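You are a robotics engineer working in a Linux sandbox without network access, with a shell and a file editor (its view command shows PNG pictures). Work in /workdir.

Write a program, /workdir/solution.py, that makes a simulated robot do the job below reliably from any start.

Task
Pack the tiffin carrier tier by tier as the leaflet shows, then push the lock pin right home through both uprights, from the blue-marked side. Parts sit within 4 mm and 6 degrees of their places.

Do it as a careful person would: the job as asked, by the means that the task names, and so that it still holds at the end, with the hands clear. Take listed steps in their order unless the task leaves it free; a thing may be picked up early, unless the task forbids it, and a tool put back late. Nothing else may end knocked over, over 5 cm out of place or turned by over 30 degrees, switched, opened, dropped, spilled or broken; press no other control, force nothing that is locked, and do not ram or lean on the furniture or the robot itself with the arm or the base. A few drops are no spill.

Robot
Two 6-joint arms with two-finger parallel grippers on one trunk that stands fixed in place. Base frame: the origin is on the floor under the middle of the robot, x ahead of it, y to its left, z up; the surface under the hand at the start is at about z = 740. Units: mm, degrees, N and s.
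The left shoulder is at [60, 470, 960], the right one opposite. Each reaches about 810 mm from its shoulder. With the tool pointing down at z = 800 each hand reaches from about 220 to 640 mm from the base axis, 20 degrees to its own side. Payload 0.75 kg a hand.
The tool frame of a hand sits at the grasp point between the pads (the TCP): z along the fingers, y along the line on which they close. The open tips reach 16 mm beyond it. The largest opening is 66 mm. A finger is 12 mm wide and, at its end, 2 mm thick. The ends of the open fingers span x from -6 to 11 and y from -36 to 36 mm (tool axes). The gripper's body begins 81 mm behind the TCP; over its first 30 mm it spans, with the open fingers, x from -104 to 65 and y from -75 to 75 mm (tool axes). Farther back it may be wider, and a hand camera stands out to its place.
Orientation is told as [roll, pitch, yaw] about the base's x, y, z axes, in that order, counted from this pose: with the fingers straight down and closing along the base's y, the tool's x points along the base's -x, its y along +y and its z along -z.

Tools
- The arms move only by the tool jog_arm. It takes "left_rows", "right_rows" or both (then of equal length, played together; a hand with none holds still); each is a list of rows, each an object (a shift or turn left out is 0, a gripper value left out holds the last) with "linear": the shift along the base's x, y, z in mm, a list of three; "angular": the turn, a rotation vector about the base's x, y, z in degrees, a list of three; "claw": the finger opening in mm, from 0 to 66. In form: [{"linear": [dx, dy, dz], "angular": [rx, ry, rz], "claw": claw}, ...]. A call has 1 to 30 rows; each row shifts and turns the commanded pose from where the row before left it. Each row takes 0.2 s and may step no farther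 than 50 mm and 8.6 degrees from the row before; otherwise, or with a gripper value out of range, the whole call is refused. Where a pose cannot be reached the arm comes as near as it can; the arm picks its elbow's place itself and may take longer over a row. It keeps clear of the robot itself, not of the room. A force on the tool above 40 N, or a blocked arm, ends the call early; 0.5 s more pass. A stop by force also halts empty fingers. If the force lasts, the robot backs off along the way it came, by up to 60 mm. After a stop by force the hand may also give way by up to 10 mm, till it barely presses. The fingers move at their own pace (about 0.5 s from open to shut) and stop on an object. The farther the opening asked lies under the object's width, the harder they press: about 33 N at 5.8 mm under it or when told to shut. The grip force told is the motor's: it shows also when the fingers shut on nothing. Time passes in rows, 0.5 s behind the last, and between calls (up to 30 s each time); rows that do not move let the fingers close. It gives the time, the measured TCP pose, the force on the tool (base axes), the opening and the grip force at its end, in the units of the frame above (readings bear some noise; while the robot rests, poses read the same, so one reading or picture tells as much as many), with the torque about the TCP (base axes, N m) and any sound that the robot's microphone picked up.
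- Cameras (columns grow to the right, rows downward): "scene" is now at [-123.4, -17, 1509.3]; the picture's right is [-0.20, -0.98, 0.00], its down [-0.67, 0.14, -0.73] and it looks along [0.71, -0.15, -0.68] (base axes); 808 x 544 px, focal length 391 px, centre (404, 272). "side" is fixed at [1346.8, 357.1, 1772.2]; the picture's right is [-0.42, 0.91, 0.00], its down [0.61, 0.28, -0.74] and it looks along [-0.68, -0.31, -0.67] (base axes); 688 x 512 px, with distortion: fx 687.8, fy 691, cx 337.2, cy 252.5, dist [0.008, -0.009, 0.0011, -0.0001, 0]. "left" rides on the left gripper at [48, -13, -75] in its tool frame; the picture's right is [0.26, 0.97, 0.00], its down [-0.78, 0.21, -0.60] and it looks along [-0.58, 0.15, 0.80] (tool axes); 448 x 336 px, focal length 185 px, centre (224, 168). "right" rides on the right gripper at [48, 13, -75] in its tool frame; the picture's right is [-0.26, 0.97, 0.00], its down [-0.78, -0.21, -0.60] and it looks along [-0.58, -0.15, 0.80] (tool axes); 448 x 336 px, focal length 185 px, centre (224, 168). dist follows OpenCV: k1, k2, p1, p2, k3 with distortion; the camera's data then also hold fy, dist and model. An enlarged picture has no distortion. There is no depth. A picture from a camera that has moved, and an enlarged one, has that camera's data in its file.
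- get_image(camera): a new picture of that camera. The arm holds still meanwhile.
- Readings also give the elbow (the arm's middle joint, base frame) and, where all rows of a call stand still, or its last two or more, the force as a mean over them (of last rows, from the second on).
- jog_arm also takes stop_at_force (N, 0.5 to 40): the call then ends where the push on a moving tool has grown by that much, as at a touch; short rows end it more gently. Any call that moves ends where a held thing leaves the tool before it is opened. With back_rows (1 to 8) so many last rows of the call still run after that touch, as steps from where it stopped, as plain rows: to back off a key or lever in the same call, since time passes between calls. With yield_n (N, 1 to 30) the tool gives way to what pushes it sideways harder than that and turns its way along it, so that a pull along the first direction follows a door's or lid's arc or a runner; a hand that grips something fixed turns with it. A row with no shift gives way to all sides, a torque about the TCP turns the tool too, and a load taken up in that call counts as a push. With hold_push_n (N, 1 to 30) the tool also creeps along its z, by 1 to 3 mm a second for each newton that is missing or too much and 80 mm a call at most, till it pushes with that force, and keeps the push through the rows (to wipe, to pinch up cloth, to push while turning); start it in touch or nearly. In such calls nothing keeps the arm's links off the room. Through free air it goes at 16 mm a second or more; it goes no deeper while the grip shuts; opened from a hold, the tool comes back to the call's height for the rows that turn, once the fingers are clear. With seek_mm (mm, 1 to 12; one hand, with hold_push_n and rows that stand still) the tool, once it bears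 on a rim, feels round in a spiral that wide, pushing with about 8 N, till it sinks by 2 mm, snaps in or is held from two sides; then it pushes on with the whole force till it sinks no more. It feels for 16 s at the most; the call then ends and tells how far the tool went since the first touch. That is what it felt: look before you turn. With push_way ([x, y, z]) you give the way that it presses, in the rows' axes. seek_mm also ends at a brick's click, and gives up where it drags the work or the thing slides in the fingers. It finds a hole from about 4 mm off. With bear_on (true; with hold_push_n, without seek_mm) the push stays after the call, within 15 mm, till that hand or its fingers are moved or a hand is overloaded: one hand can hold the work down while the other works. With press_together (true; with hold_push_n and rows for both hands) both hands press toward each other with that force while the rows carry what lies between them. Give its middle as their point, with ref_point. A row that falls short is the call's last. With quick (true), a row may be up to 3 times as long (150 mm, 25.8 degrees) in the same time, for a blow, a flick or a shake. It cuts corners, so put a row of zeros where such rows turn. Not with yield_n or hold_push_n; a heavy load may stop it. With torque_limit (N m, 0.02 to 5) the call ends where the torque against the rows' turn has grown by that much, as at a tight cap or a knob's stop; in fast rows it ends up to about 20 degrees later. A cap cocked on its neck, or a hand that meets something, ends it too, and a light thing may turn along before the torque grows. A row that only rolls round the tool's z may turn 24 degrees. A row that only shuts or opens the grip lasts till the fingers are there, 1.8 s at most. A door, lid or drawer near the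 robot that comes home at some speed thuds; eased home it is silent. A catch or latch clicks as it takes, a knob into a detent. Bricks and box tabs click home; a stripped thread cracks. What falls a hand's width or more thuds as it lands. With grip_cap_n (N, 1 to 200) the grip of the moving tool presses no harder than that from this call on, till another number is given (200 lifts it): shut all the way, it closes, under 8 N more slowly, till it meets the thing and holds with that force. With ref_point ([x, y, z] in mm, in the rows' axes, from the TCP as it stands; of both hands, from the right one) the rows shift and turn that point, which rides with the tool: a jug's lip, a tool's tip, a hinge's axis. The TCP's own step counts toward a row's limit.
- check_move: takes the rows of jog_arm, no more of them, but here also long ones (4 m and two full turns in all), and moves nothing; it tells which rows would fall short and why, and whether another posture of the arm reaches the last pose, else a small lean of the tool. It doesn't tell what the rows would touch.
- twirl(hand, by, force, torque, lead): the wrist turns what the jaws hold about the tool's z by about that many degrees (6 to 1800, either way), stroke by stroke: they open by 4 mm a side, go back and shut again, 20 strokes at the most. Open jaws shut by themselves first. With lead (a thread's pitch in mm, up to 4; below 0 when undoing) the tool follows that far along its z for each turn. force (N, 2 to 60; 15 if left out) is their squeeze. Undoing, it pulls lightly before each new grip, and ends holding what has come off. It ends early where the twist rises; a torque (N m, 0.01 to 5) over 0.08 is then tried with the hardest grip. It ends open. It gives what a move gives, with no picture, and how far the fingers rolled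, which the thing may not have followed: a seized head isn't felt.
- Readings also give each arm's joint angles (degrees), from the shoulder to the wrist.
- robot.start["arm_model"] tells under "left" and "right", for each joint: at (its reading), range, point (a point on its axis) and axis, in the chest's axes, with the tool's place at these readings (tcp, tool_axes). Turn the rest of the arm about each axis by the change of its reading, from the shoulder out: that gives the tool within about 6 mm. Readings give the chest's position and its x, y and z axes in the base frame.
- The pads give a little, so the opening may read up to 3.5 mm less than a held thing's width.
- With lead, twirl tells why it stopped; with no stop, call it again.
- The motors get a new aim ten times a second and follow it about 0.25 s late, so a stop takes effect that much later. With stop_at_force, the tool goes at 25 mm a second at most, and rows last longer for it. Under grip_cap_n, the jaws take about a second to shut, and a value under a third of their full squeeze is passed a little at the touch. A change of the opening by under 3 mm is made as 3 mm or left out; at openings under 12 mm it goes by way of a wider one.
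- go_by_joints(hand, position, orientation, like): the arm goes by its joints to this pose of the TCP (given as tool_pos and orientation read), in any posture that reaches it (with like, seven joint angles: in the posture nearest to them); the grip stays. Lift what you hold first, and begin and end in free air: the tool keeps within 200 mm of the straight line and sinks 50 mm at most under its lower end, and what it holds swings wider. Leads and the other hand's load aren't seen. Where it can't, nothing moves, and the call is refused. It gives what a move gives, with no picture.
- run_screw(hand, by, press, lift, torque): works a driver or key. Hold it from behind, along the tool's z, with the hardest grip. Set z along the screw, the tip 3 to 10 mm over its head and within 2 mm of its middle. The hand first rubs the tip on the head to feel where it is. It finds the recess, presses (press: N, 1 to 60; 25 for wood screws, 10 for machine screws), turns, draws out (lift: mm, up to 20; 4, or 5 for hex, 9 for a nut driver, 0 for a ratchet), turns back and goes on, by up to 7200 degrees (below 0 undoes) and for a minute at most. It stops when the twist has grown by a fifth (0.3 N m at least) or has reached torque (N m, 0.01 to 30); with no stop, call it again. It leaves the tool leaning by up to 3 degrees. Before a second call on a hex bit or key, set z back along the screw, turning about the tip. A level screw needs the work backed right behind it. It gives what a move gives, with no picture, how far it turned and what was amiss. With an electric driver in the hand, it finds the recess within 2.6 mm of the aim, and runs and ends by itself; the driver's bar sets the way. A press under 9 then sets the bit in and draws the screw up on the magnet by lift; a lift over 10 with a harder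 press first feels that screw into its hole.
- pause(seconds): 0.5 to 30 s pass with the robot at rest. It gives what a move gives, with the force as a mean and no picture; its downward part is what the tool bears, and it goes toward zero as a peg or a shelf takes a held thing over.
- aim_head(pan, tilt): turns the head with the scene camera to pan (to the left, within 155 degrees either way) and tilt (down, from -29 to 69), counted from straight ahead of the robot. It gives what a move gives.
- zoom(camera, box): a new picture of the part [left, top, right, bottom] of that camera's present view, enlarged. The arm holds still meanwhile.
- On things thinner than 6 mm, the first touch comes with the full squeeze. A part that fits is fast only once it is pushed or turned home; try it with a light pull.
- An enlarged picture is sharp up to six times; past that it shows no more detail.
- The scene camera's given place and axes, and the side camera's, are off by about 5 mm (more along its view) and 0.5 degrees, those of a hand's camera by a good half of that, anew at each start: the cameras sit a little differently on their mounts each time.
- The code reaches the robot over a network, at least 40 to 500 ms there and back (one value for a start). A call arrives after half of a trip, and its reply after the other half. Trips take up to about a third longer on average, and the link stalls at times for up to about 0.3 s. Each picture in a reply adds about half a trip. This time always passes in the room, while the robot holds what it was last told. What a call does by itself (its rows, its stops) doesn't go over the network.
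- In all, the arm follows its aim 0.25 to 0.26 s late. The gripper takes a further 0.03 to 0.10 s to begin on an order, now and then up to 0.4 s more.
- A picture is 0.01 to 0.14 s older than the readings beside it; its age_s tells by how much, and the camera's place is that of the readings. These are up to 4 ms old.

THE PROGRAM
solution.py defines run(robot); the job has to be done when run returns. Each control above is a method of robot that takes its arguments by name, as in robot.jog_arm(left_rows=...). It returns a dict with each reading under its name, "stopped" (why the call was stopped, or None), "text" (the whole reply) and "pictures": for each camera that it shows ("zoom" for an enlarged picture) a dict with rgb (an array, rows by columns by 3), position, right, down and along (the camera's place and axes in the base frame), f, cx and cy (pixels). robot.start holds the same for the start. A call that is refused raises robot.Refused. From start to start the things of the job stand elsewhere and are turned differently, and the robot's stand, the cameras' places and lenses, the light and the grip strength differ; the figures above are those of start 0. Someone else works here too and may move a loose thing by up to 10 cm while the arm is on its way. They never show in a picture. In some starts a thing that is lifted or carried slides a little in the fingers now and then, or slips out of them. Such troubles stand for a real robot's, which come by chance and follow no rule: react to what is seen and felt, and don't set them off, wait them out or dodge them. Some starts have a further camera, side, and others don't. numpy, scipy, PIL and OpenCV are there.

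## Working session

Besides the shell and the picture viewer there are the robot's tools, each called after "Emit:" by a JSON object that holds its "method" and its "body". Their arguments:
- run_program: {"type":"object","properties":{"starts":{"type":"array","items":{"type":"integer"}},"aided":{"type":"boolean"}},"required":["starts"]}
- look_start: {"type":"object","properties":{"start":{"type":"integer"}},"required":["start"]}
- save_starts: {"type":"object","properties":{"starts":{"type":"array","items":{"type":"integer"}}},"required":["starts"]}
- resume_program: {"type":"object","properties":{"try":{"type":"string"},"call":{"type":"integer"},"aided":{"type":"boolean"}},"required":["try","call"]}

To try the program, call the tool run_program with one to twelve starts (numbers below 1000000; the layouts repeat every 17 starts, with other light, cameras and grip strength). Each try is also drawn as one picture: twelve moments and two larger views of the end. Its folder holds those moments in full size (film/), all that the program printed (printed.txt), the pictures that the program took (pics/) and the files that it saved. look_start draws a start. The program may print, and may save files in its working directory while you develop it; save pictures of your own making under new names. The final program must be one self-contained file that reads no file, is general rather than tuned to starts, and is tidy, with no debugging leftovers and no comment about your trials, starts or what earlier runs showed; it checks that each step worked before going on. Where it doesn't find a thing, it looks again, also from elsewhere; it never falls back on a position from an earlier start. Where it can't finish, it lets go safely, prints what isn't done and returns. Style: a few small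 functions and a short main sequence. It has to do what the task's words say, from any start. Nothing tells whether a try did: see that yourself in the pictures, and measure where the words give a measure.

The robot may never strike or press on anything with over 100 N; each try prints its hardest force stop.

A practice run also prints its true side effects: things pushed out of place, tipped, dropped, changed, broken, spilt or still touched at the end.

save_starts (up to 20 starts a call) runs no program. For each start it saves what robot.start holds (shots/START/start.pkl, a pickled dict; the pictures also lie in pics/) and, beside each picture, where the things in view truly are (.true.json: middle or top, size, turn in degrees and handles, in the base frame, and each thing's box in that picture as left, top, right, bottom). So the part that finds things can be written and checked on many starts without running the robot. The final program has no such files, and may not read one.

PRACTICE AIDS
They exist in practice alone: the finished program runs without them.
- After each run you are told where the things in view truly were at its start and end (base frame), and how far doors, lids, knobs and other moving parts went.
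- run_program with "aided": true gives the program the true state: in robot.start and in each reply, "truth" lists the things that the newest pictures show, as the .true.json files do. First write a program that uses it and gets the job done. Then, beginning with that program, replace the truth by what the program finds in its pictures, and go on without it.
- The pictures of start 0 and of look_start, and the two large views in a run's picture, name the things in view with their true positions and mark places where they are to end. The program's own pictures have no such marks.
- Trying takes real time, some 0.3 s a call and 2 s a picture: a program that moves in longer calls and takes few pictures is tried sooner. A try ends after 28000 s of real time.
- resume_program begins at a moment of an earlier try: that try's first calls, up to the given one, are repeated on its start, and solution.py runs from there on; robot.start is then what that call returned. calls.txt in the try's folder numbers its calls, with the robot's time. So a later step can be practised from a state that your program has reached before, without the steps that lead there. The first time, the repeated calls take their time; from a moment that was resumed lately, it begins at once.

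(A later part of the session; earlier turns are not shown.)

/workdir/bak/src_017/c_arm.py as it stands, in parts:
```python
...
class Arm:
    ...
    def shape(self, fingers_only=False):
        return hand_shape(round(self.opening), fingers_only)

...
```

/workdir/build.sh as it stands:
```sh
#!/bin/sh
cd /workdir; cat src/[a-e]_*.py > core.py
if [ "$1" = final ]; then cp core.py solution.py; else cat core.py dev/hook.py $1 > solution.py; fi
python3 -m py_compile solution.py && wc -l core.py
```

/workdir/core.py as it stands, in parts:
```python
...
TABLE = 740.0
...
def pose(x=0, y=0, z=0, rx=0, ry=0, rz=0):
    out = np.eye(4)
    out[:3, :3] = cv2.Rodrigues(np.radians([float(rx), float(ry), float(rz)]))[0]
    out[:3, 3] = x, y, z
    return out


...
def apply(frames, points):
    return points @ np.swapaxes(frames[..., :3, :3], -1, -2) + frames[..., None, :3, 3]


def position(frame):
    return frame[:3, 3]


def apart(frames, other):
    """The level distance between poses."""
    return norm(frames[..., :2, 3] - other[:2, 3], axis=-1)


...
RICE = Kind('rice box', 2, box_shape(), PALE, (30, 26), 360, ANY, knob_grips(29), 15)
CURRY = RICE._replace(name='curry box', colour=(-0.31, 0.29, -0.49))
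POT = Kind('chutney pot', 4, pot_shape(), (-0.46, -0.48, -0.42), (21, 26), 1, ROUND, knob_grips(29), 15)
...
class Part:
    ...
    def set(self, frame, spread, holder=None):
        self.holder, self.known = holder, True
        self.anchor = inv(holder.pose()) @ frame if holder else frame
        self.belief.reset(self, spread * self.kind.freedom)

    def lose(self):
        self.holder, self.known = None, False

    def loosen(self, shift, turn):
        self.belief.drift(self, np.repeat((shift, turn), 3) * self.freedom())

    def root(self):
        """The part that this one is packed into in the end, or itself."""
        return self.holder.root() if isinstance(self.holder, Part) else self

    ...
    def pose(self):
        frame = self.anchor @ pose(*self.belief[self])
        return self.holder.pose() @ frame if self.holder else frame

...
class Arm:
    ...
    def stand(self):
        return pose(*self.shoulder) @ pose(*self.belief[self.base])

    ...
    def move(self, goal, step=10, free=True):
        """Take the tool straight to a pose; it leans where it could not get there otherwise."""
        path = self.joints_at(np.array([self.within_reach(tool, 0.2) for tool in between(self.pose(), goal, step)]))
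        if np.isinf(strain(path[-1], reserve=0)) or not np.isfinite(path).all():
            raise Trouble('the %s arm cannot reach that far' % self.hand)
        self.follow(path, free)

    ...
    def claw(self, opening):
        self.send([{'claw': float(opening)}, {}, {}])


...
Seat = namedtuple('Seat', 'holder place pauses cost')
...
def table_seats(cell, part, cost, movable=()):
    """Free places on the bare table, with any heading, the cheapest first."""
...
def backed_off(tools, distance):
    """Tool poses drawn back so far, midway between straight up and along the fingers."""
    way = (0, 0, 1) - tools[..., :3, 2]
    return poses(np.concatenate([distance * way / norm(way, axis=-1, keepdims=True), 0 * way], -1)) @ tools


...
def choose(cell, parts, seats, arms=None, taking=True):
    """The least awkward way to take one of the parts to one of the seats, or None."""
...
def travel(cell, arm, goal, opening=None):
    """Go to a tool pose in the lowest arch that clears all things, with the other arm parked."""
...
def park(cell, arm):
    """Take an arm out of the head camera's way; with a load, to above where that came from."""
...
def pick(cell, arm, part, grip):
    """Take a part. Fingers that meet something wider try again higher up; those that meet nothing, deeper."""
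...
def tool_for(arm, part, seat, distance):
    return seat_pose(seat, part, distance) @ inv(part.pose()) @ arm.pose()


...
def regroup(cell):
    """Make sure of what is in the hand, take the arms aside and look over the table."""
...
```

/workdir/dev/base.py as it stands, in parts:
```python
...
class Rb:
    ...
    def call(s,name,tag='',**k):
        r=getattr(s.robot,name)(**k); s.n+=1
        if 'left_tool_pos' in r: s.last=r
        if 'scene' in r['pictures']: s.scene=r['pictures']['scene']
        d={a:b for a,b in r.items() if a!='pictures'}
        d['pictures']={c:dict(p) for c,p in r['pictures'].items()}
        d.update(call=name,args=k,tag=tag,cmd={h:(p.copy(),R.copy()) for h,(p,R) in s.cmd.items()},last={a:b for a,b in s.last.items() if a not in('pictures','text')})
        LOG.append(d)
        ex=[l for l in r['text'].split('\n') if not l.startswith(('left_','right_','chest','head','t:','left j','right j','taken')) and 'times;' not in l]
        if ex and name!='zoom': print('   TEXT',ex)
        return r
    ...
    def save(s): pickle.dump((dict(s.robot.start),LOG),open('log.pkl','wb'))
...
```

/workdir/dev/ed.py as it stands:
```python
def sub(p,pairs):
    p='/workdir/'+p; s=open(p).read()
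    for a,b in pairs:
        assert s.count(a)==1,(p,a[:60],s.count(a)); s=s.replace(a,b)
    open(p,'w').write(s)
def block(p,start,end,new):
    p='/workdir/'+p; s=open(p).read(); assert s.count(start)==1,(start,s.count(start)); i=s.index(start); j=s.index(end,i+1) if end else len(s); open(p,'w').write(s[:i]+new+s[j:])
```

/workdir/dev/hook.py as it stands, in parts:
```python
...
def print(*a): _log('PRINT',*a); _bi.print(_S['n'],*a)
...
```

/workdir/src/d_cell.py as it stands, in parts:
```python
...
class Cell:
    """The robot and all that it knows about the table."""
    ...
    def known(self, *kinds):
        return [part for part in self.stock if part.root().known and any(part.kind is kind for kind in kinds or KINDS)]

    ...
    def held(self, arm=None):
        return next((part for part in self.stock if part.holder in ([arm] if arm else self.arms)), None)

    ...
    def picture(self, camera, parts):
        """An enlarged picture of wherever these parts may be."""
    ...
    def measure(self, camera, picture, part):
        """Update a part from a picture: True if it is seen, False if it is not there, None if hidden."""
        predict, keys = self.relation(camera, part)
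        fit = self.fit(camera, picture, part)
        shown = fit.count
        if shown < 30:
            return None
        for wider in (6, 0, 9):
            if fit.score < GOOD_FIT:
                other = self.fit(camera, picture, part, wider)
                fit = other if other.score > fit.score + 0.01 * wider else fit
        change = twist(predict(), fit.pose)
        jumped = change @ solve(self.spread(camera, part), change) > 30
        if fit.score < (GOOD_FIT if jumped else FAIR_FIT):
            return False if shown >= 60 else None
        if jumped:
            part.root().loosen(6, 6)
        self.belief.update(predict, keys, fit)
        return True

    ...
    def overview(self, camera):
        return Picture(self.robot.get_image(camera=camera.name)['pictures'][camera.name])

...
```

```bash
cd /workdir && awk '$1>=294 && $1<=309' runs/023_start66/log.txt | cut -c1-215; echo; awk '$1>=514 && $1<=528' runs/023_start65/log.txt | cut -c1-215
```

```text
294  551    right/chutney pot True sc 0.85 n 101 d [-0.1  0.   0.1  0.  -0.  -0. ] err [-1.6 -2.5 -0.8] h0.0 l0.3/0
295  551    right/frame True sc 0.87 n 63 d [ 0.4 -0.2 -0.9  0.1 -0.1 -0.1] err [-1.4 -3.2  0.4] h0.0 l0.0/0
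295  551    right/yellow tier True sc 0.88 n 175 d [-0.   0.1 -0.3 -0.1 -0.1 -0.2] err [-1.8 -2.4 -0.1] h0.2 l0.0/0
295  551    right/chutney pot True sc 0.89 n 100 d [-0.  -0.1  0.2 -0.1 -0.1  0. ] err [-1.3 -2.6 -0.5] h0.0 l0.2/0
296  551    scene/frame True sc 0.79 n 262 d [-0.1  0.6 -1.   0.1  0.   0.2] err [-1.4 -3.2  0.4] h0.1 l0.1/0
296  551    scene/yellow tier True sc 0.85 n 315 d [-0.2  0.6 -0.9 -0.1  0.  -0. ] err [-1.7 -2.4 -0.1] h0.3 l0.0/0
296  551    scene/chutney pot True sc 0.85 n 61 d [ 1.2 -1.8 -2.4  0.3  0.1 -0. ] err [-1.1 -2.6 -0.1] h0.0 l0.1/0
296  551 LINE_UP chutney pot 48 2
297  557  move right 12 to [283.   48.  878.7] miss [ 0.3  0.6 -0.1] [0.  0.1 0. ] q [ 65.  43.  60.   6.  70. -48.] F [1.1, 1.9, 3.1] o 13.3
298  557    right/frame None sc 0.00 n 0 d [-0. -0.  0. -0. -0. -0.] err [-1.3 -3.2  0.4] h0.1 l0.0/0
298  557    right/yellow tier True sc 0.84 n 157 d [-0.2 -0.2  0.3  0.1 -0.1 -0.1] err [-1.7 -2.3 -0.1] h0.2 l0.1/0
298  557    right/chutney pot True sc 0.77 n 101 d [-0.3 -0.1  0.2 -0.1 -0.1 -0. ] err [-1.8 -2.8  0.6] h0.0 l0.1/0
299  557    scene/frame True sc 0.78 n 211 d [-0.   0.3 -0.5  0.1 -0.   0.1] err [-1.3 -3.2  0.4] h0.0 l0.0/0
299  557    scene/yellow tier True sc 0.83 n 252 d [-0.2  0.7 -1.1 -0.1  0.  -0. ] err [-1.7 -2.4 -0.1] h0.3 l0.1/0
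299  557    scene/chutney pot True sc 0.92 n 49 d [-0.4  0.2  0.4  0.2  0.1  0. ] err [-1.8 -3.   0.6] h0.0 l0.1/0
299  557 LINE_UP chutney pot 22 1.2
300  560  move right 4 to [283.4  48.1 852.1] miss [ 0.5  0.4 -0.8] [-0.   0.1 -0. ] q [ 65.  45.  62.   6.  66. -48.] F [1.7, 1.9, 3.5] o 13.3
301  560    right/frame None sc 0.00 n 0 d [-0. -0.  0.  0.  0.  0.] err [-1.3 -3.2  0.4] h0.0 l0.0/0
301  560    right/yellow tier True sc 0.79 n 136 d [ 0.1  0.1  0.1  0.  -0.1  0.1] err [-1.7 -2.4 -0.1] h0.3 l0.1/0
301  560    right/chutney pot True sc 0.78 n 100 d [-0.1 -0.   0.2  0.1  0.1 -0. ] err [-1.6 -2.5  0.2] h0.0 l0.2/0
302  560    scene/frame True sc 0.77 n 194 d [-0.1  0.4 -0.6  0.2  0.  -0.1] err [-1.3 -3.2  0.4] h0.1 l0.1/0
302  560    scene/yellow tier True sc 0.82 n 220 d [-0.2  0.7 -1.2 -0.1 -0.  -0.1] err [-1.7 -2.4 -0.1] h0.3 l0.0/0
302  560    scene/chutney pot True sc 0.79 n 43 d [-0.5  0.5  1.1 -0.1 -0.   0. ] err [-1.6 -2.6  0.2] h0.0 l0.1/0
303  564  move right 8 to [282.6  47.8 830.9] miss [-0.3  0.1 -1.9] [ 0.2 -0.2  0.3] q [ 65.  46.  64.   6.  63. -49.] F [6.1, 10.5, 4.9] o 13.3
304  564    right/frame None sc 0.00 n 0 d [-0. -0.  0. -0.  0.  0.] err [-1.3 -3.2  0.4] h0.1 l0.0/0
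304  564    right/yellow tier True sc 0.73 n 117 d [ 0.  -0.1 -0.2  0.  -0.  -0.1] err [-1.8 -2.4 -0.1] h0.2 l0.0/0
304  564    right/chutney pot True sc 0.81 n 98 d [-0.  -0.  -0.2  0.1  0.8  0. ] err [-1.1 -2.7 -0. ] h0.0 l0.6/0
305  564    scene/frame True sc 0.85 n 148 d [-0.  -0.   0.  -0.3 -0.1  0.2] err [-1.3 -3.2  0.4] h0.1 l0.0/0
305  564    scene/yellow tier True sc 0.85 n 194 d [-0.5  0.7 -1.3 -0.1  0.  -0. ] err [-1.7 -2.3 -0.1] h0.3 l0.1/0
305  564    scene/chutney pot None sc 0.00 n 0 d [ 0. -0.  0.  0.  0. -0.] err [-1.1 -2.6  0. ] h0.0 l0.6/0
305  564 seated chutney pot True [ 0.   0.2  0.   0.1  0.5 -0.3] TRUE [([301.0, 21.0, 829.0], -105.0, 0, [740.0, 919.0]), ([332.0, 38.0, 810.0], -90.0, 0, [793.0, 827.0]), ([284.0, 50.0, 810.0], -30.0, 0, [793.0, 82
305  564 LINE_UP chutney pot 2.5 1.0
305  564 LET_GO chutney pot
306  566  claw 29 29.2
307  569  move right 10 to [280.9  48.9 877.4] miss [-0.5  0.7  1.4] [-0.1 -0.1 -0.2] q [ 65.  43.  60.   6.  69. -49.] F [0.2, -0.2, -5.5] o 29.2
308  569    right/frame None sc 0.00 n 0 d [-0. -0.  0. -0.  0.  0.] err [-1.3 -3.1  0.4] h0.1 l0.0/0
308  569    right/yellow tier True sc 0.88 n 171 d [ 0.8 -1.4 -0.1  0.1 -0.1  0.3] err [-0.9 -2.5 -0.1] h0.6 l0.1/0
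308  569    right/chutney pot True sc 0.85 n 122 d [-3.5  3.4  0.1 -0.9 -0.9  0. ] err [-0.8 -2.6  0.1] h0.0 l0.5/0
309  569    scene/frame True sc 0.77 n 209 d [-0.6  1.6 -1.4  0.2  0.1 -0.1] err [-1.3 -3.1  0.4] h0.3 l0.1/0
309  569    scene/yellow tier True sc 0.83 n 253 d [ 0.2 -0.5 -1.1 -0.1  0.   0.1] err [-0.2 -2.3 -0.1] h0.5 l0.0/0
309  569    scene/chutney pot True sc 0.80 n 82 d [ 0.6 -1.1 -2.9  0.3  0.2  0. ] err [-0.8 -2.7 -0.1] h0.0 l0.3/0
309  569 SEATED chutney pot False [-3.1  4.  -0.  -0.3 -0.2  0.1] TRUE [([301.0, 21.0, 829.0], -105.0, 0, [740.0, 919.0]), ([331.0, 38.0, 810.0], -89.0, 0, [793.0, 827.0]), ([278.0, 49.0, 810.0], -29.0, 0, [793.0, 8
309  569 PRINT Looking again: the chutney pot is not seated
309  569 REGROUP
309  569 PARK
309  569 PARK

514 1193    scene/frame True sc 0.78 n 257 d [-0.1  0.3 -0.3  0.1  0.   0.2] err [ 3.8 -3.1  0.8] h-0.4 l0.2/0
514 1193    scene/yellow tier True sc 0.86 n 294 d [ 0.   0.  -0.1  0.2  0.   0.1] err [ 4.6 -3.1  0.3] h-0.1 l0.1/0
514 1193    scene/chutney pot True sc 0.85 n 96 d [-3.6  0.7 -3.4  0.  -0.6 -0. ] err [ 4.  -2.8  1.7] h0.0 l9.4/9
514 1193 LINE_UP chutney pot 48 2
515 1200  move right 12 to [338.4 -29.7 880.6] miss [-1.4 -2.2 -0.3] [-0.1 -0.2  0. ] q [  55.   58.   33.   11.  108. -146.] F [-8.7, -13.9, 0.2] o 13.3
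516 1202  move right 1 to [338.7 -28.2 879.4] miss [-1.2 -0.8 -1.5] [-0.1 -0.2  0.1] q [  55.   59.   32.   11.  108. -146.] F [-11.3, -16.6, -1.7] o 13.3
517 1202    right/frame None sc 0.00 n 0 d [-0.  0.  0.  0.  0. -0.] err [ 3.9 -3.1  0.8] h-0.3 l0.1/0
517 1202    right/yellow tier True sc 0.71 n 118 d [-0.  -0.2  1.4 -0.1  0.2 -0.7] err [ 4.7 -3.1  0.3] h-0.6 l0.0/0
517 1202    right/chutney pot True sc 0.83 n 95 d [ 0.1 -0.1 -0.1 -0.1  0.   0. ] err [ 2.9 -2.3  1.4] h0.0 l0.1/0
518 1202    scene/frame True sc 0.76 n 195 d [-0.1  0.3 -0.2  0.1  0.1  0.4] err [ 3.9 -3.1  0.8] h-0.6 l0.1/0
518 1202    scene/yellow tier True sc 0.88 n 247 d [ 0.1 -0.2 -0.4  0.1  0.   0.3] err [ 4.7 -3.1  0.3] h-0.2 l0.1/0
518 1202    scene/chutney pot True sc 0.82 n 99 d [-1.3 -0.  -2.   0.1 -0.4 -0. ] err [ 3.1 -2.2  1.4] h0.0 l0.4/0
518 1202 LINE_UP chutney pot 22 1.2
519 1207  move right 4 to [339.6 -27.2 852.6] miss [-0.1  0.2 -2.2] [-0.2 -0.2  0.3] q [  55.   60.   34.   11.  104. -146.] F [1.1, 2.1, 2.1] o 13.3
520 1207    right/frame None sc 0.00 n 0 d [ 0.  0. -0. -0. -0. -0.] err [ 3.9 -3.   0.8] h-0.4 l0.1/0
520 1207    right/yellow tier True sc 0.81 n 115 d [-0.3  0.9  0.9  0.2 -0.3  0.6] err [ 4.4 -3.1  0.4] h0.4 l0.1/0
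520 1207    right/chutney pot True sc 0.84 n 96 d [-0.3  0.1  0.2 -0.1  0.1 -0. ] err [ 4.6 -2.2  1.7] h0.0 l0.3/1
521 1207    scene/frame True sc 0.75 n 168 d [-0.3  0.8 -0.9 -0.   0.  -0.3] err [ 3.7 -3.1  0.9] h-0.0 l0.1/0
521 1207    scene/yellow tier True sc 0.88 n 222 d [ 0.1 -0.2 -0.2  0.1 -0.  -0.2] err [ 4.6 -3.1  0.4] h0.1 l0.1/0
521 1207    scene/chutney pot True sc 0.83 n 94 d [-1.   0.5 -3.1  0.3  0.1  0. ] err [ 4.1 -2.3  1.1] h0.0 l0.5/1
522 1213  move right 7 to [339.3 -27.4 833.4] miss [-0.6  0.1 -1.7] [-0.3 -0.4 -0.1] q [  55.   61.   36.   11.  102. -147.] F [-7.1, -10.7, 3.5] o 13.3
523 1213    right/frame None sc 0.00 n 0 d [-0.  0.  0. -0. -0. -0.] err [ 3.8 -3.1  0.9] h-0.1 l0.1/0
523 1213    right/yellow tier True sc 0.82 n 94 d [-0.1  0.2 -0.1 -0.1  0.   0.2] err [ 4.4 -3.1  0.4] h0.3 l0.1/0
523 1213    right/chutney pot True sc 0.86 n 93 d [-0.5 -0.1  0.1 -0.2  0.8 -0. ] err [ 4.4 -2.5  0.7] h0.0 l0.6/0
524 1213    scene/frame True sc 0.81 n 167 d [-0.3  0.7 -0.9 -0.1 -0.1 -0.1] err [ 3.8 -3.1  0.9] h-0.1 l0.1/0
524 1213    scene/yellow tier True sc 0.88 n 202 d [ 0.2 -0.2 -0.2  0.1  0.  -0.2] err [ 4.6 -3.1  0.4] h0.1 l0.1/0
524 1213    scene/chutney pot True sc 0.80 n 56 d [-2.1  0.5 -3.   0.2 -0.2  0. ] err [ 4.7 -2.5  0.8] h0.0 l0.4/0
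524 1213 seated chutney pot True [0.3 0.1 0.4 0.3 0.3 0.2] TRUE [([367.0, -11.0, 829.0], -112.0, 0, [740.0, 919.0]), ([382.0, -43.0, 810.0], -127.0, 0, [793.0, 827.0]), ([354.0, 19.0, 810.0], -40.0, 0, [793.0, 827.0
524 1213 LINE_UP chutney pot 2.5 1.0
524 1213 LET_GO chutney pot
525 1217  claw 33 33.3
526 1220  move right 9 to [338.7 -27.4 876.9] miss [ 0.5 -1.4 -0.9] [-0.4 -0.3  0. ] q [  55.   60.   30.   11.  109. -146.] F [-0.2, -1.7, -4.2] o 33.3
527 1220    right/frame None sc 0.00 n 0 d [ 0. -0.  0.  0. -0. -0.] err [ 3.9 -3.1  0.9] h-0.2 l0.1/0
527 1220    right/yellow tier True sc 0.81 n 138 d [-0.7  0.3 -0.1 -0.1  0.   0.2] err [ 4.2 -2.4  0.4] h0.2 l0.1/0
527 1220    right/chutney pot True sc 0.83 n 123 d [-0.3  6.9  0.3 -0.1  0.2  0. ] err [ 3.6 -2.   0.3] h0.0 l0.6/0
528 1220    scene/frame True sc 0.74 n 196 d [-0.4  1.1 -1.2  0.1  0.  -0.1] err [ 3.6 -2.7  0.9] h-0.1 l0.1/0
528 1220    scene/yellow tier True sc 0.87 n 267 d [ 0.1 -0.3 -0.2  0.1  0.  -0.1] err [ 4.5 -1.8  0.4] h0.0 l0.1/0
528 1220    scene/chutney pot True sc 0.85 n 84 d [-1.4  0.3 -1.3 -0.  -0.2 -0. ] err [ 4.2 -2.   0.8] h0.0 l0.5/0
528 1220 SEATED chutney pot False [ 0.4  4.8  0.4 -0.2  0.4  0.1] TRUE [([367.0, -11.0, 829.0], -112.0, 0, [740.0, 919.0]), ([382.0, -43.0, 810.0], -127.0, 0, [793.0, 827.0]), ([354.0, 19.0, 810.0], -40.0, 0, [793.0
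528 1220 PRINT Looking again: the chutney pot is not seated
528 1220 REGROUP
528 1220 PARK
528 1220 PARK
```

```bash
cd /workdir && awk '$1>=152 && $1<=176' runs/023_start65/log.txt | grep -v 'scene/' | cut -c1-200; echo; awk '$1>=138 && $1<=150' runs/023_start57/log.txt | grep -v 'scene/' | cut -c1-200
```

```text
153  350  move left 3 to [307.8  29.9 975. ] miss [1.3 1.1 0.2] [-0.2  0.2 -0.3] q [-63.  31.  63.   3.  83.  57.] F [7.3, -13.0, -0.2] o 2.6
153  350 LINE_UP green tier 167.0 2
154  352  move left 3 to [307.6  28.8 957.3] miss [ 1.1 -0.1  2.5] [-0.4 -0.   0.2] q [-63.  32.  66.   3.  80.  57.] F [1.1, -0.7, 2.2] o 2.6
155  354  move left 1 to [305.1  30.3 955.6] miss [-1.3  1.3  0.9] [ 0.4  0.2 -0.1] q [-63.  32.  66.   3.  80.  57.] F [-1.3, 2.5, 0.0] o 2.6
156  356  move left 1 to [305.3  28.8 954.6] miss [-1.1 -0.2 -0.1] [ 0.2 -0.1 -0. ] q [-63.  32.  66.   3.  80.  57.] F [-2.5, 3.9, 0.2] o 2.6
157  356    left/frame True sc 0.77 n 193 d [-1.1 -0.3  8.5  0.6  0.6 -3.1] err [ 4.6 -3.9  0.5] h-1.6 l0.1/0
157  356    left/green tier True sc 0.89 n 80 d [-0.3 -1.8  4.1  1.4  0.  -3.9] err [-0.5 -3.   5.7] h-2.7 l0.8/1
158  356 LINE_UP green tier 14 1.2
159  364  move left 19 to [306.4  21.9 800.9] miss [-0.7 -1.4  1.7] [-0.4 -0.1  0.4] q [-63.  43.  76.   3.  59.  54.] F [0.8, 0.6, 1.7] o 2.6
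160  366  move left 1 to [306.8  24.6 798.7] miss [ 0.1  0.8 -0.1] [ 0.1  0.3 -0.3] q [-63.  43.  76.   3.  59.  54.] F [-0.7, 1.5, 1.4] o 2.6
161  368  move left 1 to [306.9  23.5 798.1] miss [ 0.1 -0.3 -0.7] [-0.1 -0.1 -0.1] q [-63.  43.  77.   3.  59.  54.] F [-0.4, -2.1, 1.9] o 2.6
162  368    left/frame True sc 0.63 n 56 d [ 0.7  1.4 -2.7 -0.3  0.4 -1.1] err [ 1.8 -1.5  0.5] h-2.1 l0.1/0
162  368    left/green tier True sc 0.90 n 81 d [-0.2 -0.5  0.7  0.2  0.3 -1. ] err [-0.6 -5.   7.6] h-2.9 l0.4/1
164  373  move left 5 to [308.1  20.  793. ] miss [ 1.2 -2.5  6.1] [-0.5 -0.3 -0.2] q [-63.  44.  76.   3.  58.  54.] F [-5.6, 10.2, 5.9] o 2.6
165  373    left/frame True sc 0.65 n 55 d [ 0.2  3.1 -2.5 -0.3 -0.1  0.2] err [ 2.5 -0.5  0.5] h-3.5 l0.1/0
165  373    left/green tier True sc 0.90 n 78 d [-2.1  0.3  2.2  1.5  3.   0.1] err [-0.6 -4.9  8.6] h-3.1 l3.5/3
166  373 seated green tier False [-0.3  0.4 11.2  2.2  2.6 -1.3] TRUE [([359.0, -5.0, 829.0], -117.0, 0, [740.0, 919.0]), ([361.0, -2.0, 770.0], -117.0, 3, [742.0, 799.0])]
167  378  move left 3 to [309.8  19.  797.4] miss [-0.1  0.1 -2.1] [-0.   0.3  0.3] q [-61.  44.  75.  -1.  60.  56.] F [-5.0, 6.9, 1.0] o 2.6
167  378 LINE_UP green tier 14 1.2
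168  380  move left 4 to [309.8  16.4 792.6] miss [-0.1 -2.5  5.2] [-0.3 -0.4  0.1] q [-61.  45.  75.  -1.  59.  56.] F [-2.5, 2.6, 9.5] o 2.6
169  380    left/frame True sc 0.63 n 58 d [0.3 0.5 0.8 0.3 0.2 0. ] err [ 2.9 -1.8  0.5] h-1.6 l0.1/0
169  380    left/green tier True sc 0.93 n 75 d [-0.6  0.5  1.4  1.3  1.2 -0.5] err [ 0.6 -5.1  8. ] h-2.3 l1.7/0
170  380 seated green tier False [ 0.7 -0.7 10.1  1.7  0.5 -1.9] TRUE [([360.0, -6.0, 829.0], -117.0, 0, [740.0, 919.0]), ([362.0, -5.0, 768.0], -117.0, 0, [744.0, 793.0])]
171  386  move left 2 to [311.4  15.3 795.8] miss [-0.3  0.2 -2.6] [-0.1  0.2  0.2] q [-61.  46.  73.  -3.  61.  55.] F [-6.4, 11.0, 2.3] o 2.6
171  386 LINE_UP green tier 14 1.2
172  388  move left 4 to [312.1  13.4 792.5] miss [ 0.4 -1.7  6.1] [-0.3 -0.1  0.1] q [-61.  46.  72.  -3.  60.  55.] F [-5.5, 7.3, 11.7] o 2.6
173  388    left/frame True sc 0.65 n 33 d [ 3.1  2.9 -0.9  0.1 -0.1  0.7] err [ 2.9 -3.8  0.5] h-1.5 l0.1/0
173  388    left/green tier True sc 0.79 n 76 d [ 0.   1.5 -1.   1.1  1.  -0.8] err [ 1.  -3.2  8.3] h-2.8 l1.7/0
174  388 seated green tier False [-0.7 -0.3  8.4  1.6  0.5 -1.5] TRUE [([362.0, -7.0, 829.0], -115.0, 0, [740.0, 919.0]), ([364.0, -7.0, 768.0], -115.0, 0, [744.0, 792.0])]
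175  392  move left 2 to [313.2  11.6 795.2] miss [ 0.  -0.  -4.1] [0.3 0.1 0.2] q [-61.  47.  70.  -4.  63.  55.] F [-5.9, 9.5, 3.6] o 3.0
175  392 PRINT Looking again: the green tier does not go home
175  392 REGROUP
176  392    left/green tier True sc 0.89 n 74 d [ 0.3  0.5  0.6  0.4 -0.1 -0.3] err [ 2.1 -2.4  9.1] h-2.2 l0.2/2
176  392 PARK

138  252  move right 1 to [276.1  38.1 811.1] miss [1.4 1.1 1.7] [ 0.2 -0.2  0.1] q [ 67.  50.  59.  -1.  70. -22.] F [6.2, 15.8, -4.7] o 13.6
139  252    right/frame None sc 0.00 n 0 d [ 0. -0.  0.  0. -0. -0.] err [-5.   2.6  0.5] h-0.6 l0.0/0
139  252    right/green tier True sc 0.75 0.55 0.53 n 118 d [-0.9  0.2 -1.  -0.   0.  -1. ] err [-6.   1.8 -0. ] h-0.8 l0.0/0
139  252    right/rice box True sc 0.88 n 91 d [-0.4  0.   0.6  0.1 -0.1  0.1] err [-6.   1.3 -0.2] h1.0 l0.2/1
141  254  move right 1 to [275.5  38.1 809.3] miss [ 0.6  0.6 -0.1] [-0.1 -0.1  0. ] q [ 67.  50.  59.  -1.  70. -21.] F [-7.1, -14.6, 0.2] o 13.6
142  254    right/frame None sc 0.00 n 0 d [-0. -0. -0. -0.  0.  0.] err [-4.9  2.8  0.5] h-0.9 l0.0/0
142  254    right/green tier True sc 0.71 n 112 d [-0.6 -0.1 -1.2 -0.   0.2  0.5] err [-6.1  2.1 -0. ] h-0.1 l0.0/0
142  254    right/rice box True sc 0.88 n 91 d [-0.4 -0.   0.6  0.1  0.1  0.1] err [-5.5  1.6  0. ] h1.6 l0.2/1
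144  258  move right 9 to [275.   38.2 791.1] miss [0.2 0.6 1.6] [ 0.  -0.3  0.1] q [ 67.  51.  60.  -1.  67. -21.] F [1.0, 1.2, 1.7] o 13.6
145  258    right/frame None sc 0.00 n 0 d [ 0.  0.  0. -0. -0. -0.] err [-4.9  2.8  0.5] h-0.7 l0.0/0
145  258    right/green tier True sc 0.79 n 117 d [-0.9 -0.1 -0.7 -0.3  0.1 -0.3] err [-6.   2.6 -0. ] h-0.5 l0.0/0
145  258    right/rice box True sc 0.88 n 91 d [-0.2 -0.2  0.5 -0.2  0.1 -0.2] err [-5.9  1.6  0.9] h0.4 l0.2/1
146  258 seated rice box True [ 0.1 -0.3  3.9 -0.2 -0.1 -0.1] TRUE [([305.0, 26.0, 829.0], -104.0, 0, [740.0, 919.0]), ([277.0, 35.0, 770.0], 75.0, 1, [753.0, 788.0])]
146  258 LINE_UP rice box 2.5 1.0
146  258 LET_GO rice box
147  260  claw 29 28.5
148  262  move right 9 to [272.5  37.2 834.4] miss [-1.3  0.5 -0. ] [ 0.1 -0.  -0.2] q [ 68.  48.  58.  -2.  73. -21.] F [0.6, 2.8, -4.8] o 28.5
149  262    right/frame True sc 0.82 n 59 d [-0.3  0.2 -1.3  0.1 -0.1  1. ] err [-5.   2.9  0.5] h0.3 l0.0/0
149  262    right/green tier True sc 0.76 n 205 d [-0.2 -0.1 -0.3 -0.2 -0.1 -0.4] err [-6.   2.4 -0. ] h0.4 l0.1/0
149  262    right/rice box True sc 0.87 n 120 d [ 1.4 -2.3 -1.1 -3.  -0.4 -0. ] err [-5.7  1.5  1.3] h0.5 l3.2/0
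150  262 SEATED rice box False [ 3.7 -0.4  1.6  5.  -6.7  2.3] TRUE [([305.0, 26.0, 829.0], -104.0, 0, [740.0, 919.0]), ([278.0, 34.0, 767.0], 75.0, 0, [750.0, 784.0])]
150  262 PRINT Looking again: the rice box is not seated
150  262 REGROUP
150  262 PARK
150  262 PARK
```

```bash
cd /workdir && awk '$1>=128 && $1<=166' runs/023_start65/log.txt | grep -v -E 'tight|choose' | cut -c1-175
```

```text
128  288    scene/rice box True sc 0.66 n 152 d [-1.7 -4.3  4.5  0.1 -0.1 -0.1] err [ 2.8 -4.5  0.5] h-0.9 l0.1/0
129  288    scene/rice box True sc 0.71 n 150 d [-1.  -4.7  4.9 -0.  -0.  -0. ] err [ 3.8 -4.8  0.3] h-0.0 l0.0/0
130  288    scene/chutney pot True sc 0.79 n 129 d [ 3.1  0.8 -5.1 -0.1  0.1 -0. ] err [ 6.4 -3.3  0.5] h0.0 l0.0/0
131  288    scene/chutney pot True sc 0.70 n 124 d [ 8.4 -3.  -7.8  0.  -0.1  0. ] err [ 4.5 -5.9 -0.5] h0.0 l0.0/0
132  288    scene/chutney pot True sc 0.71 n 128 d [ 0.   0.   0.   0.  -0.1  0. ] err [ 7.  -5.2 -3.7] h0.0 l0.0/0
133  288    scene/chutney pot True sc 0.71 n 127 d [ 0.2 -0.1 -0.3  0.   0.  -0. ] err [ 7.6 -5.7 -4.3] h0.0 l0.0/0
134  288    scene/lock pin True sc 0.78 n 142 d [ 0.1  0.2  0.2 -0.   0.2 -0. ] err [ 5.9 -4.2 -3.1] h-2.9 l0.0/90
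135  288 SURVEY missing [] fences 1677
135  288 PLAN ('0.1', 'green tier', 'left', 'lean 0', array([408.1, 301.8, 746.6]), array([359.5,  -4.7, 744. ]), '-121', 'in') cpu 0
135  288 PICK green tier
135  288 PARK
137  316  move left 32 to [448.2 257.9 861.2] miss [ 1.5  0.8 -1.8] [ 0.2  0.2 -0.1] q [-30.  26.  93.  -4.  64. -71.] F [-7.4, 5.4, 1.0] o 19.2
138  318  claw 18 19.2
139  318    left/green tier True sc 0.87 0.20 n 179 d [43.1 -1.3  5.8 -3.3 -7.4 -7.6] err [26.6  9.1  6.6] h-7.9 l5.2/0
140  322  move left 6 to [456.2 267.  833.8] miss [ 1.2  1.9 -1.3] [-0.1  0.1 -0. ] q [-29.  27.  99.   3.  51. -66.] F [0.9, -2.4, 3.1] o 19.2
141  322    left/green tier True sc 0.89 n 159 d [-3.7  3.4  2.1  0.5  0.2 -0.7] err [18.1  8.4  8.8] h-7.5 l3.6/0
142  325  move left 5 to [449.4 263.9 801.9] miss [ 0.6 -0.3  1.4] [-0.2 -0.   0. ] q [-30.  31. 100.   3.  47. -67.] F [1.9, 0.3, 3.6] o 19.2
143  325    left/green tier True sc 0.90 n 120 d [-2.8 -1.2  0.3 -0.2  0.1 -0.3] err [15.7  4.5 10.1] h-7.4 l2.8/0
144  328  move left 1 to [446.9 260.3 801.9] miss [ 0.  -0.3 -0.2] [-0.   0.2 -0.2] q [-30.  31. 101.   2.  47. -67.] F [8.1, -4.2, -5.3] o 19.2
145  329  claw 0 2.6
146  332  move left 5 to [444.5 259.9 824.5] miss [-1.6 -0.  -2.4] [-0.4  0.2  0. ] q [-30.  28. 100.   2.  51. -67.] F [0.7, -0.2, -8.3] o 2.6
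147  332    left/green tier True sc 0.87 n 80 d [ 1.2 -0.6 -0.5 -0.7  0.1 -2.6] err [15.2  3.8 11. ] h-7.0 l2.7/1
147  332 PLAN ('0.0', 'green tier', 'left', 'lean 1', array([415.3, 309.7, 782. ]), array([359. ,  -4.3, 744. ]), '-120', 'in') cpu 0
147  332 PUT_IN green tier
149  344  move left 37 to [305.6  23.2 964.7] miss [-1.5 -0.1 -7.6] [0.4 0.3 0.1] q [-62.  34.  62.   1.  85.  52.] F [1.9, -5.3, 0.2] o 2.6
150  344    left/green tier True sc 0.91 n 80 d [ 0.4 -0.2 -0.1 -0.3 -0.4 -0.4] err [  0.6 -10.1  18.6] h-6.0 l0.6/4
151  344    left/frame True sc 0.71 n 131 d [ 6.5 11.3  7.6  0.8 -0.  -0.8] err [ 4.6 -4.3  0.5] h-0.4 l0.1/0
151  344    left/green tier True sc 0.89 n 80 d [ 0.1 -0.  -0.1 -0.  -0.  -0.1] err [-3.9 -1.8 13.7] h-5.4 l1.6/4
152  344    scene/frame True sc 0.77 n 329 d [-0.8  0.6 -1.4  0.1  0.   0.2] err [ 4.6 -4.   0.5] h-0.2 l0.1/0
152  344    scene/green tier True sc 0.80 0.51 n 73 d [ -1.7   6.8 -12.4  -2.2  -0.4   5.8] err [-1.7 -3.6  7.1] h0.5 l3.9/4
153  350  move left 3 to [307.8  29.9 975. ] miss [1.3 1.1 0.2] [-0.2  0.2 -0.3] q [-63.  31.  63.   3.  83.  57.] F [7.3, -13.0, -0.2] o 2.6
153  350 LINE_UP green tier 167.0 2
154  352  move left 3 to [307.6  28.8 957.3] miss [ 1.1 -0.1  2.5] [-0.4 -0.   0.2] q [-63.  32.  66.   3.  80.  57.] F [1.1, -0.7, 2.2] o 2.6
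155  354  move left 1 to [305.1  30.3 955.6] miss [-1.3  1.3  0.9] [ 0.4  0.2 -0.1] q [-63.  32.  66.   3.  80.  57.] F [-1.3, 2.5, 0.0] o 2.6
156  356  move left 1 to [305.3  28.8 954.6] miss [-1.1 -0.2 -0.1] [ 0.2 -0.1 -0. ] q [-63.  32.  66.   3.  80.  57.] F [-2.5, 3.9, 0.2] o 2.6
157  356    left/frame True sc 0.77 n 193 d [-1.1 -0.3  8.5  0.6  0.6 -3.1] err [ 4.6 -3.9  0.5] h-1.6 l0.1/0
157  356    left/green tier True sc 0.89 n 80 d [-0.3 -1.8  4.1  1.4  0.  -3.9] err [-0.5 -3.   5.7] h-2.7 l0.8/1
158  356    scene/frame True sc 0.74 n 310 d [-0.5  0.4 -1.   0.1 -0.   0.6] err [ 4.6 -3.5  0.5] h-0.6 l0.1/0
158  356    scene/green tier True sc 0.75 n 40 d [-0.4  1.3 -0.4 -0.  -0.2  1. ] err [-0.  -3.   6.3] h-1.9 l0.8/1
158  356 LINE_UP green tier 14 1.2
159  364  move left 19 to [306.4  21.9 800.9] miss [-0.7 -1.4  1.7] [-0.4 -0.1  0.4] q [-63.  43.  76.   3.  59.  54.] F [0.8, 0.6, 1.7] o 2.6
160  366  move left 1 to [306.8  24.6 798.7] miss [ 0.1  0.8 -0.1] [ 0.1  0.3 -0.3] q [-63.  43.  76.   3.  59.  54.] F [-0.7, 1.5, 1.4] o 2.6
161  368  move left 1 to [306.9  23.5 798.1] miss [ 0.1 -0.3 -0.7] [-0.1 -0.1 -0.1] q [-63.  43.  77.   3.  59.  54.] F [-0.4, -2.1, 1.9] o 2.6
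162  368    left/frame True sc 0.63 n 56 d [ 0.7  1.4 -2.7 -0.3  0.4 -1.1] err [ 1.8 -1.5  0.5] h-2.1 l0.1/0
162  368    left/green tier True sc 0.90 n 81 d [-0.2 -0.5  0.7  0.2  0.3 -1. ] err [-0.6 -5.   7.6] h-2.9 l0.4/1
163  368    scene/frame True sc 0.66 n 94 d [ 4.3 -5.4 10.4 -0.5 -0.2  0.8] err [ 2.  -2.   0.5] h-1.5 l0.1/0
163  368    scene/green tier None sc 0.72 n 27 d [ 0.  -1.9  3.6 -0.2 -0.6  0. ] err [-0.4 -5.3  7.7] h-2.9 l0.4/1
164  373  move left 5 to [308.1  20.  793. ] miss [ 1.2 -2.5  6.1] [-0.5 -0.3 -0.2] q [-63.  44.  76.   3.  58.  54.] F [-5.6, 10.2, 5.9] o 2.6
165  373    left/frame True sc 0.65 n 55 d [ 0.2  3.1 -2.5 -0.3 -0.1  0.2] err [ 2.5 -0.5  0.5] h-3.5 l0.1/0
165  373    left/green tier True sc 0.90 n 78 d [-2.1  0.3  2.2  1.5  3.   0.1] err [-0.6 -4.9  8.6] h-3.1 l3.5/3
166  373    scene/frame True sc 0.81 n 93 d [-0.8  4.9 -3.7 -0.9  0.2  1.4] err [ 3.6 -2.3  0.5] h-1.7 l0.1/0
166  373    scene/green tier None sc 0.83 n 26 d [-0.2 -3.3  5.2  0.  -0.4 -0. ] err [ 0.7 -5.7  9.2] h-2.9 l3.5/3
166  373 seated green tier False [-0.3  0.4 11.2  2.2  2.6 -1.3] TRUE [([359.0, -5.0, 829.0], -117.0, 0, [740.0, 919.0]), ([361.0, -2.0, 770.0], -117.0, 3, [742.0, 799.0])]
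```

```bash
cd /workdir && python3 - <<'E'
import sys; sys.path.insert(0,'dev')
from ed import *
sub('src/d_cell.py',[("part.root().loosen(6, 6)","part.root().loosen(6 + norm(change[:3]), 6 + norm(change[3:]))")])
E
grep -n -E "PRINT|TEXT" runs/019_start5/log.txt | cut -c1-150| head; grep -n -E "PRINT|TEXT" runs/019_start10/log.txt | cut -c1-150 | head; python3 - <<'E'
from PIL import Image
a=Image.open('/workdir/runs/023_start35/pics/486_scene.png'); print(a.size)
b=Image.open('/workdir/runs/023_start35/pics/497_right.png')
c=Image.open('/workdir/runs/019_start5/film/'+sorted(__import__('os').listdir('/workdir/runs/019_start5/film'))[-1])
d=Image.open('/workdir/runs/019_start10/film/'+sorted(__import__('os').listdir('/workdir/runs/019_start10/film'))[-1])
o=Image.new('RGB',(1300,950)); o.paste(a,(0,0)); o.paste(b,(830,0)); o.paste(c,(0,550)); o.paste(d,(650,550)); o.save('/tmp/v.png')
E
```

```text
274:195  286 PRINT Looking again: the rice box is not under the hand
395:260  390 PRINT Looking again: the rice box is not seen in the hand
429:284  433 TEXT ['stopped in row 3 (left hand): the held thing left the tool; the commanded pose is now the measured one']
430:285  434 PRINT Looking again: the left arm was stopped: stopped in row 3 (left hand): the held thing left the tool; the commanded pose is now the 
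468:312  480 PRINT Looking again: the rice box is not seen in the hand
503:336  523 PRINT Looking again: the rice box is not seen in the hand
540:362  564 PRINT Looking again: the rice box is not seen in the hand
575:386  602 PRINT Looking again: the rice box is not seen in the hand
610:410  639 PRINT Looking again: the rice box is not seen in the hand
645:434  675 PRINT Looking again: the rice box is not seen in the hand
456:299  434 TEXT ['stopped in row 7 (left hand): the held thing left the tool; the commanded pose is now the measured one']
457:300  436 PRINT Looking again: the left arm was stopped: stopped in row 7 (left hand): the held thing left the tool; the commanded pose is now the 
495:326  476 PRINT Looking again: the rice box is not seen in the hand
534:352  514 PRINT Looking again: the rice box is not seen in the hand
573:378  552 PRINT Looking again: the rice box is not seen in the hand
603:395  577 PRINT Looking again: the rice box is not under the hand
633:412  600 PRINT Looking again: the rice box is not under the hand
663:429  622 PRINT Looking again: the rice box is not under the hand
693:446  643 PRINT Looking again: the rice box is not under the hand
731:471  674 PRINT Looking again: the rice box is not seen in the hand
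(808, 544)
```

View /tmp/v.png

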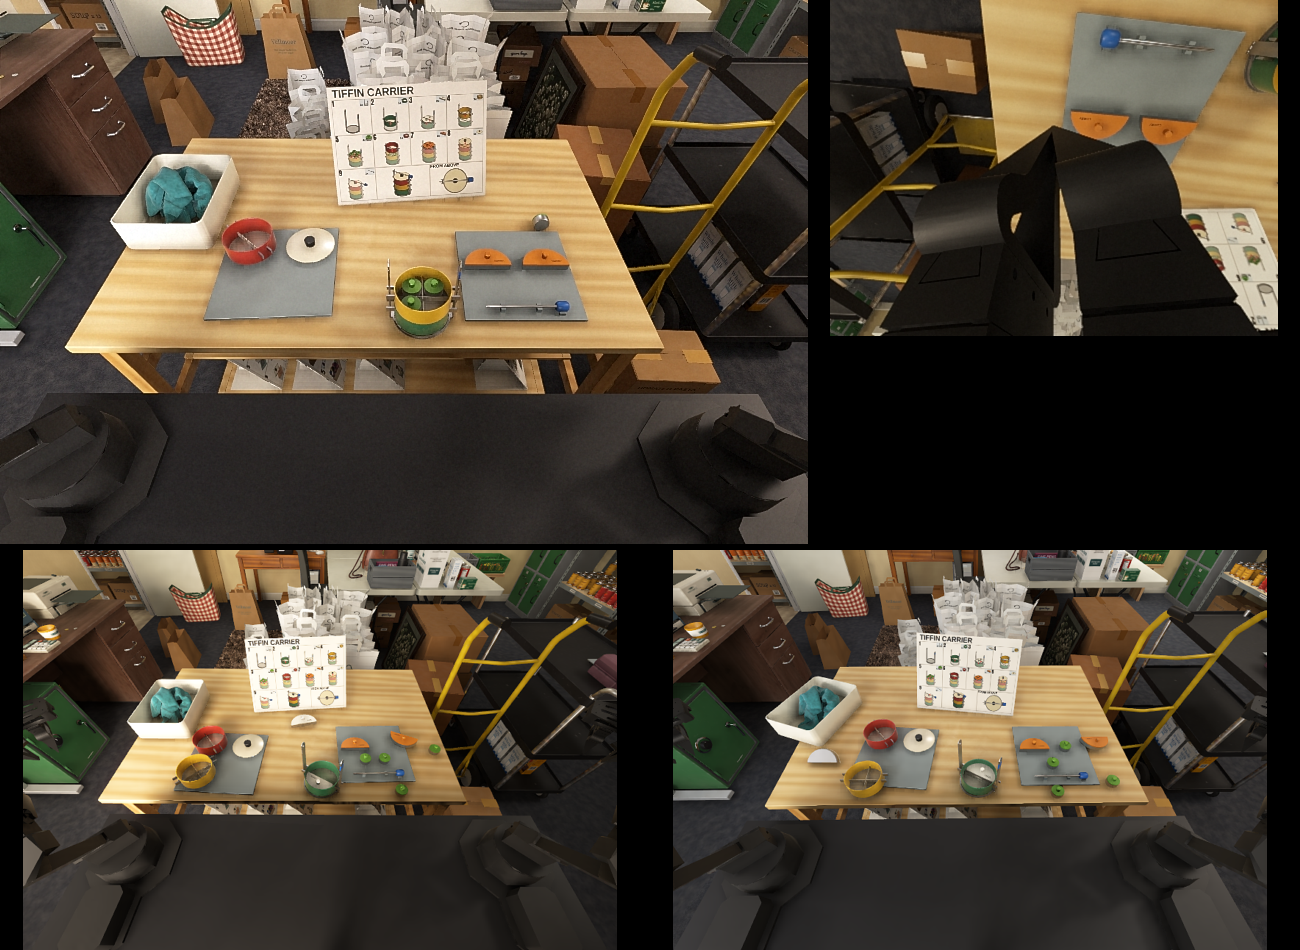

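```bash
cd /workdir && cat > dev/topple.py <<'E'


def _topple(cell, kind, rx, rng, done):
    parts = [p for p in cell.known(kind) if p not in done]
    spots = table_seats(cell, parts[0], lambda f: ((np.minimum(*(apart(f, a.stand()) for a in cell.arms)) - 430) / 60) ** 2
                        + 50 * (np.min([apart(f, p.pose()) for p in cell.known()], axis=0) < 125))
    tilt = pose(rx=rx)
    low = -apply(tilt, kind.shape.corners)[:, 2].min()
    turn = rng.uniform(0, 360)
    for h in (3, 15, 30, 50, 70, 90, 120):
        seats = [Seat(None, pose(*position(s.place)[:2], TABLE + low + h, rz=turn + a) @ tilt, (40, 20), s.cost + abs(a) / 30)
                 for s in spots[:60:12] for a in range(-180, 180, 20)]
        plan = choose(cell, parts, seats)
        if plan:
            break
    print('topple', kind.name, rx, h, plan and plan.cost)
    pick(cell, plan.arm, plan.part, plan.grip)
    travel(cell, plan.arm, tool_for(plan.arm, plan.part, plan.seat, 30))
    plan.arm.move(tool_for(plan.arm, plan.part, plan.seat, 0), step=5)
    plan.arm.claw(50)
    plan.part.set(plan.part.pose(), 3)
    done.append(plan.part)
    plan.arm.move(backed_off(plan.arm.pose(), 70), step=10)


def _run(robot):
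    cell = Cell(robot)
    rng = np.random.default_rng(int(abs(robot.start['left_tool_pos'][0]) * 10))
    regroup(cell)
    done = []
    for kind, rx in ((RICE, 150), (RICE, 90), (POT, 90), (POT, 145), (CURRY, -150), (POT, 90), (CURRY, -90)):
        try:
            _topple(cell, kind, rx, rng, done)
        except Exception as e:
            print('failed', repr(e))
            for a in cell.arms:
                a.claw(40)
            if cell.held():
                cell.held().lose()
    for arm in cell.arms:
        park(cell, arm)
    cell.overview(cell.head)
    for p in done:
        p.loosen(8, 8)
        cell.picture(cell.head, [p])
E
./build.sh dev/topple.py
```

```text
1621 core.py
```

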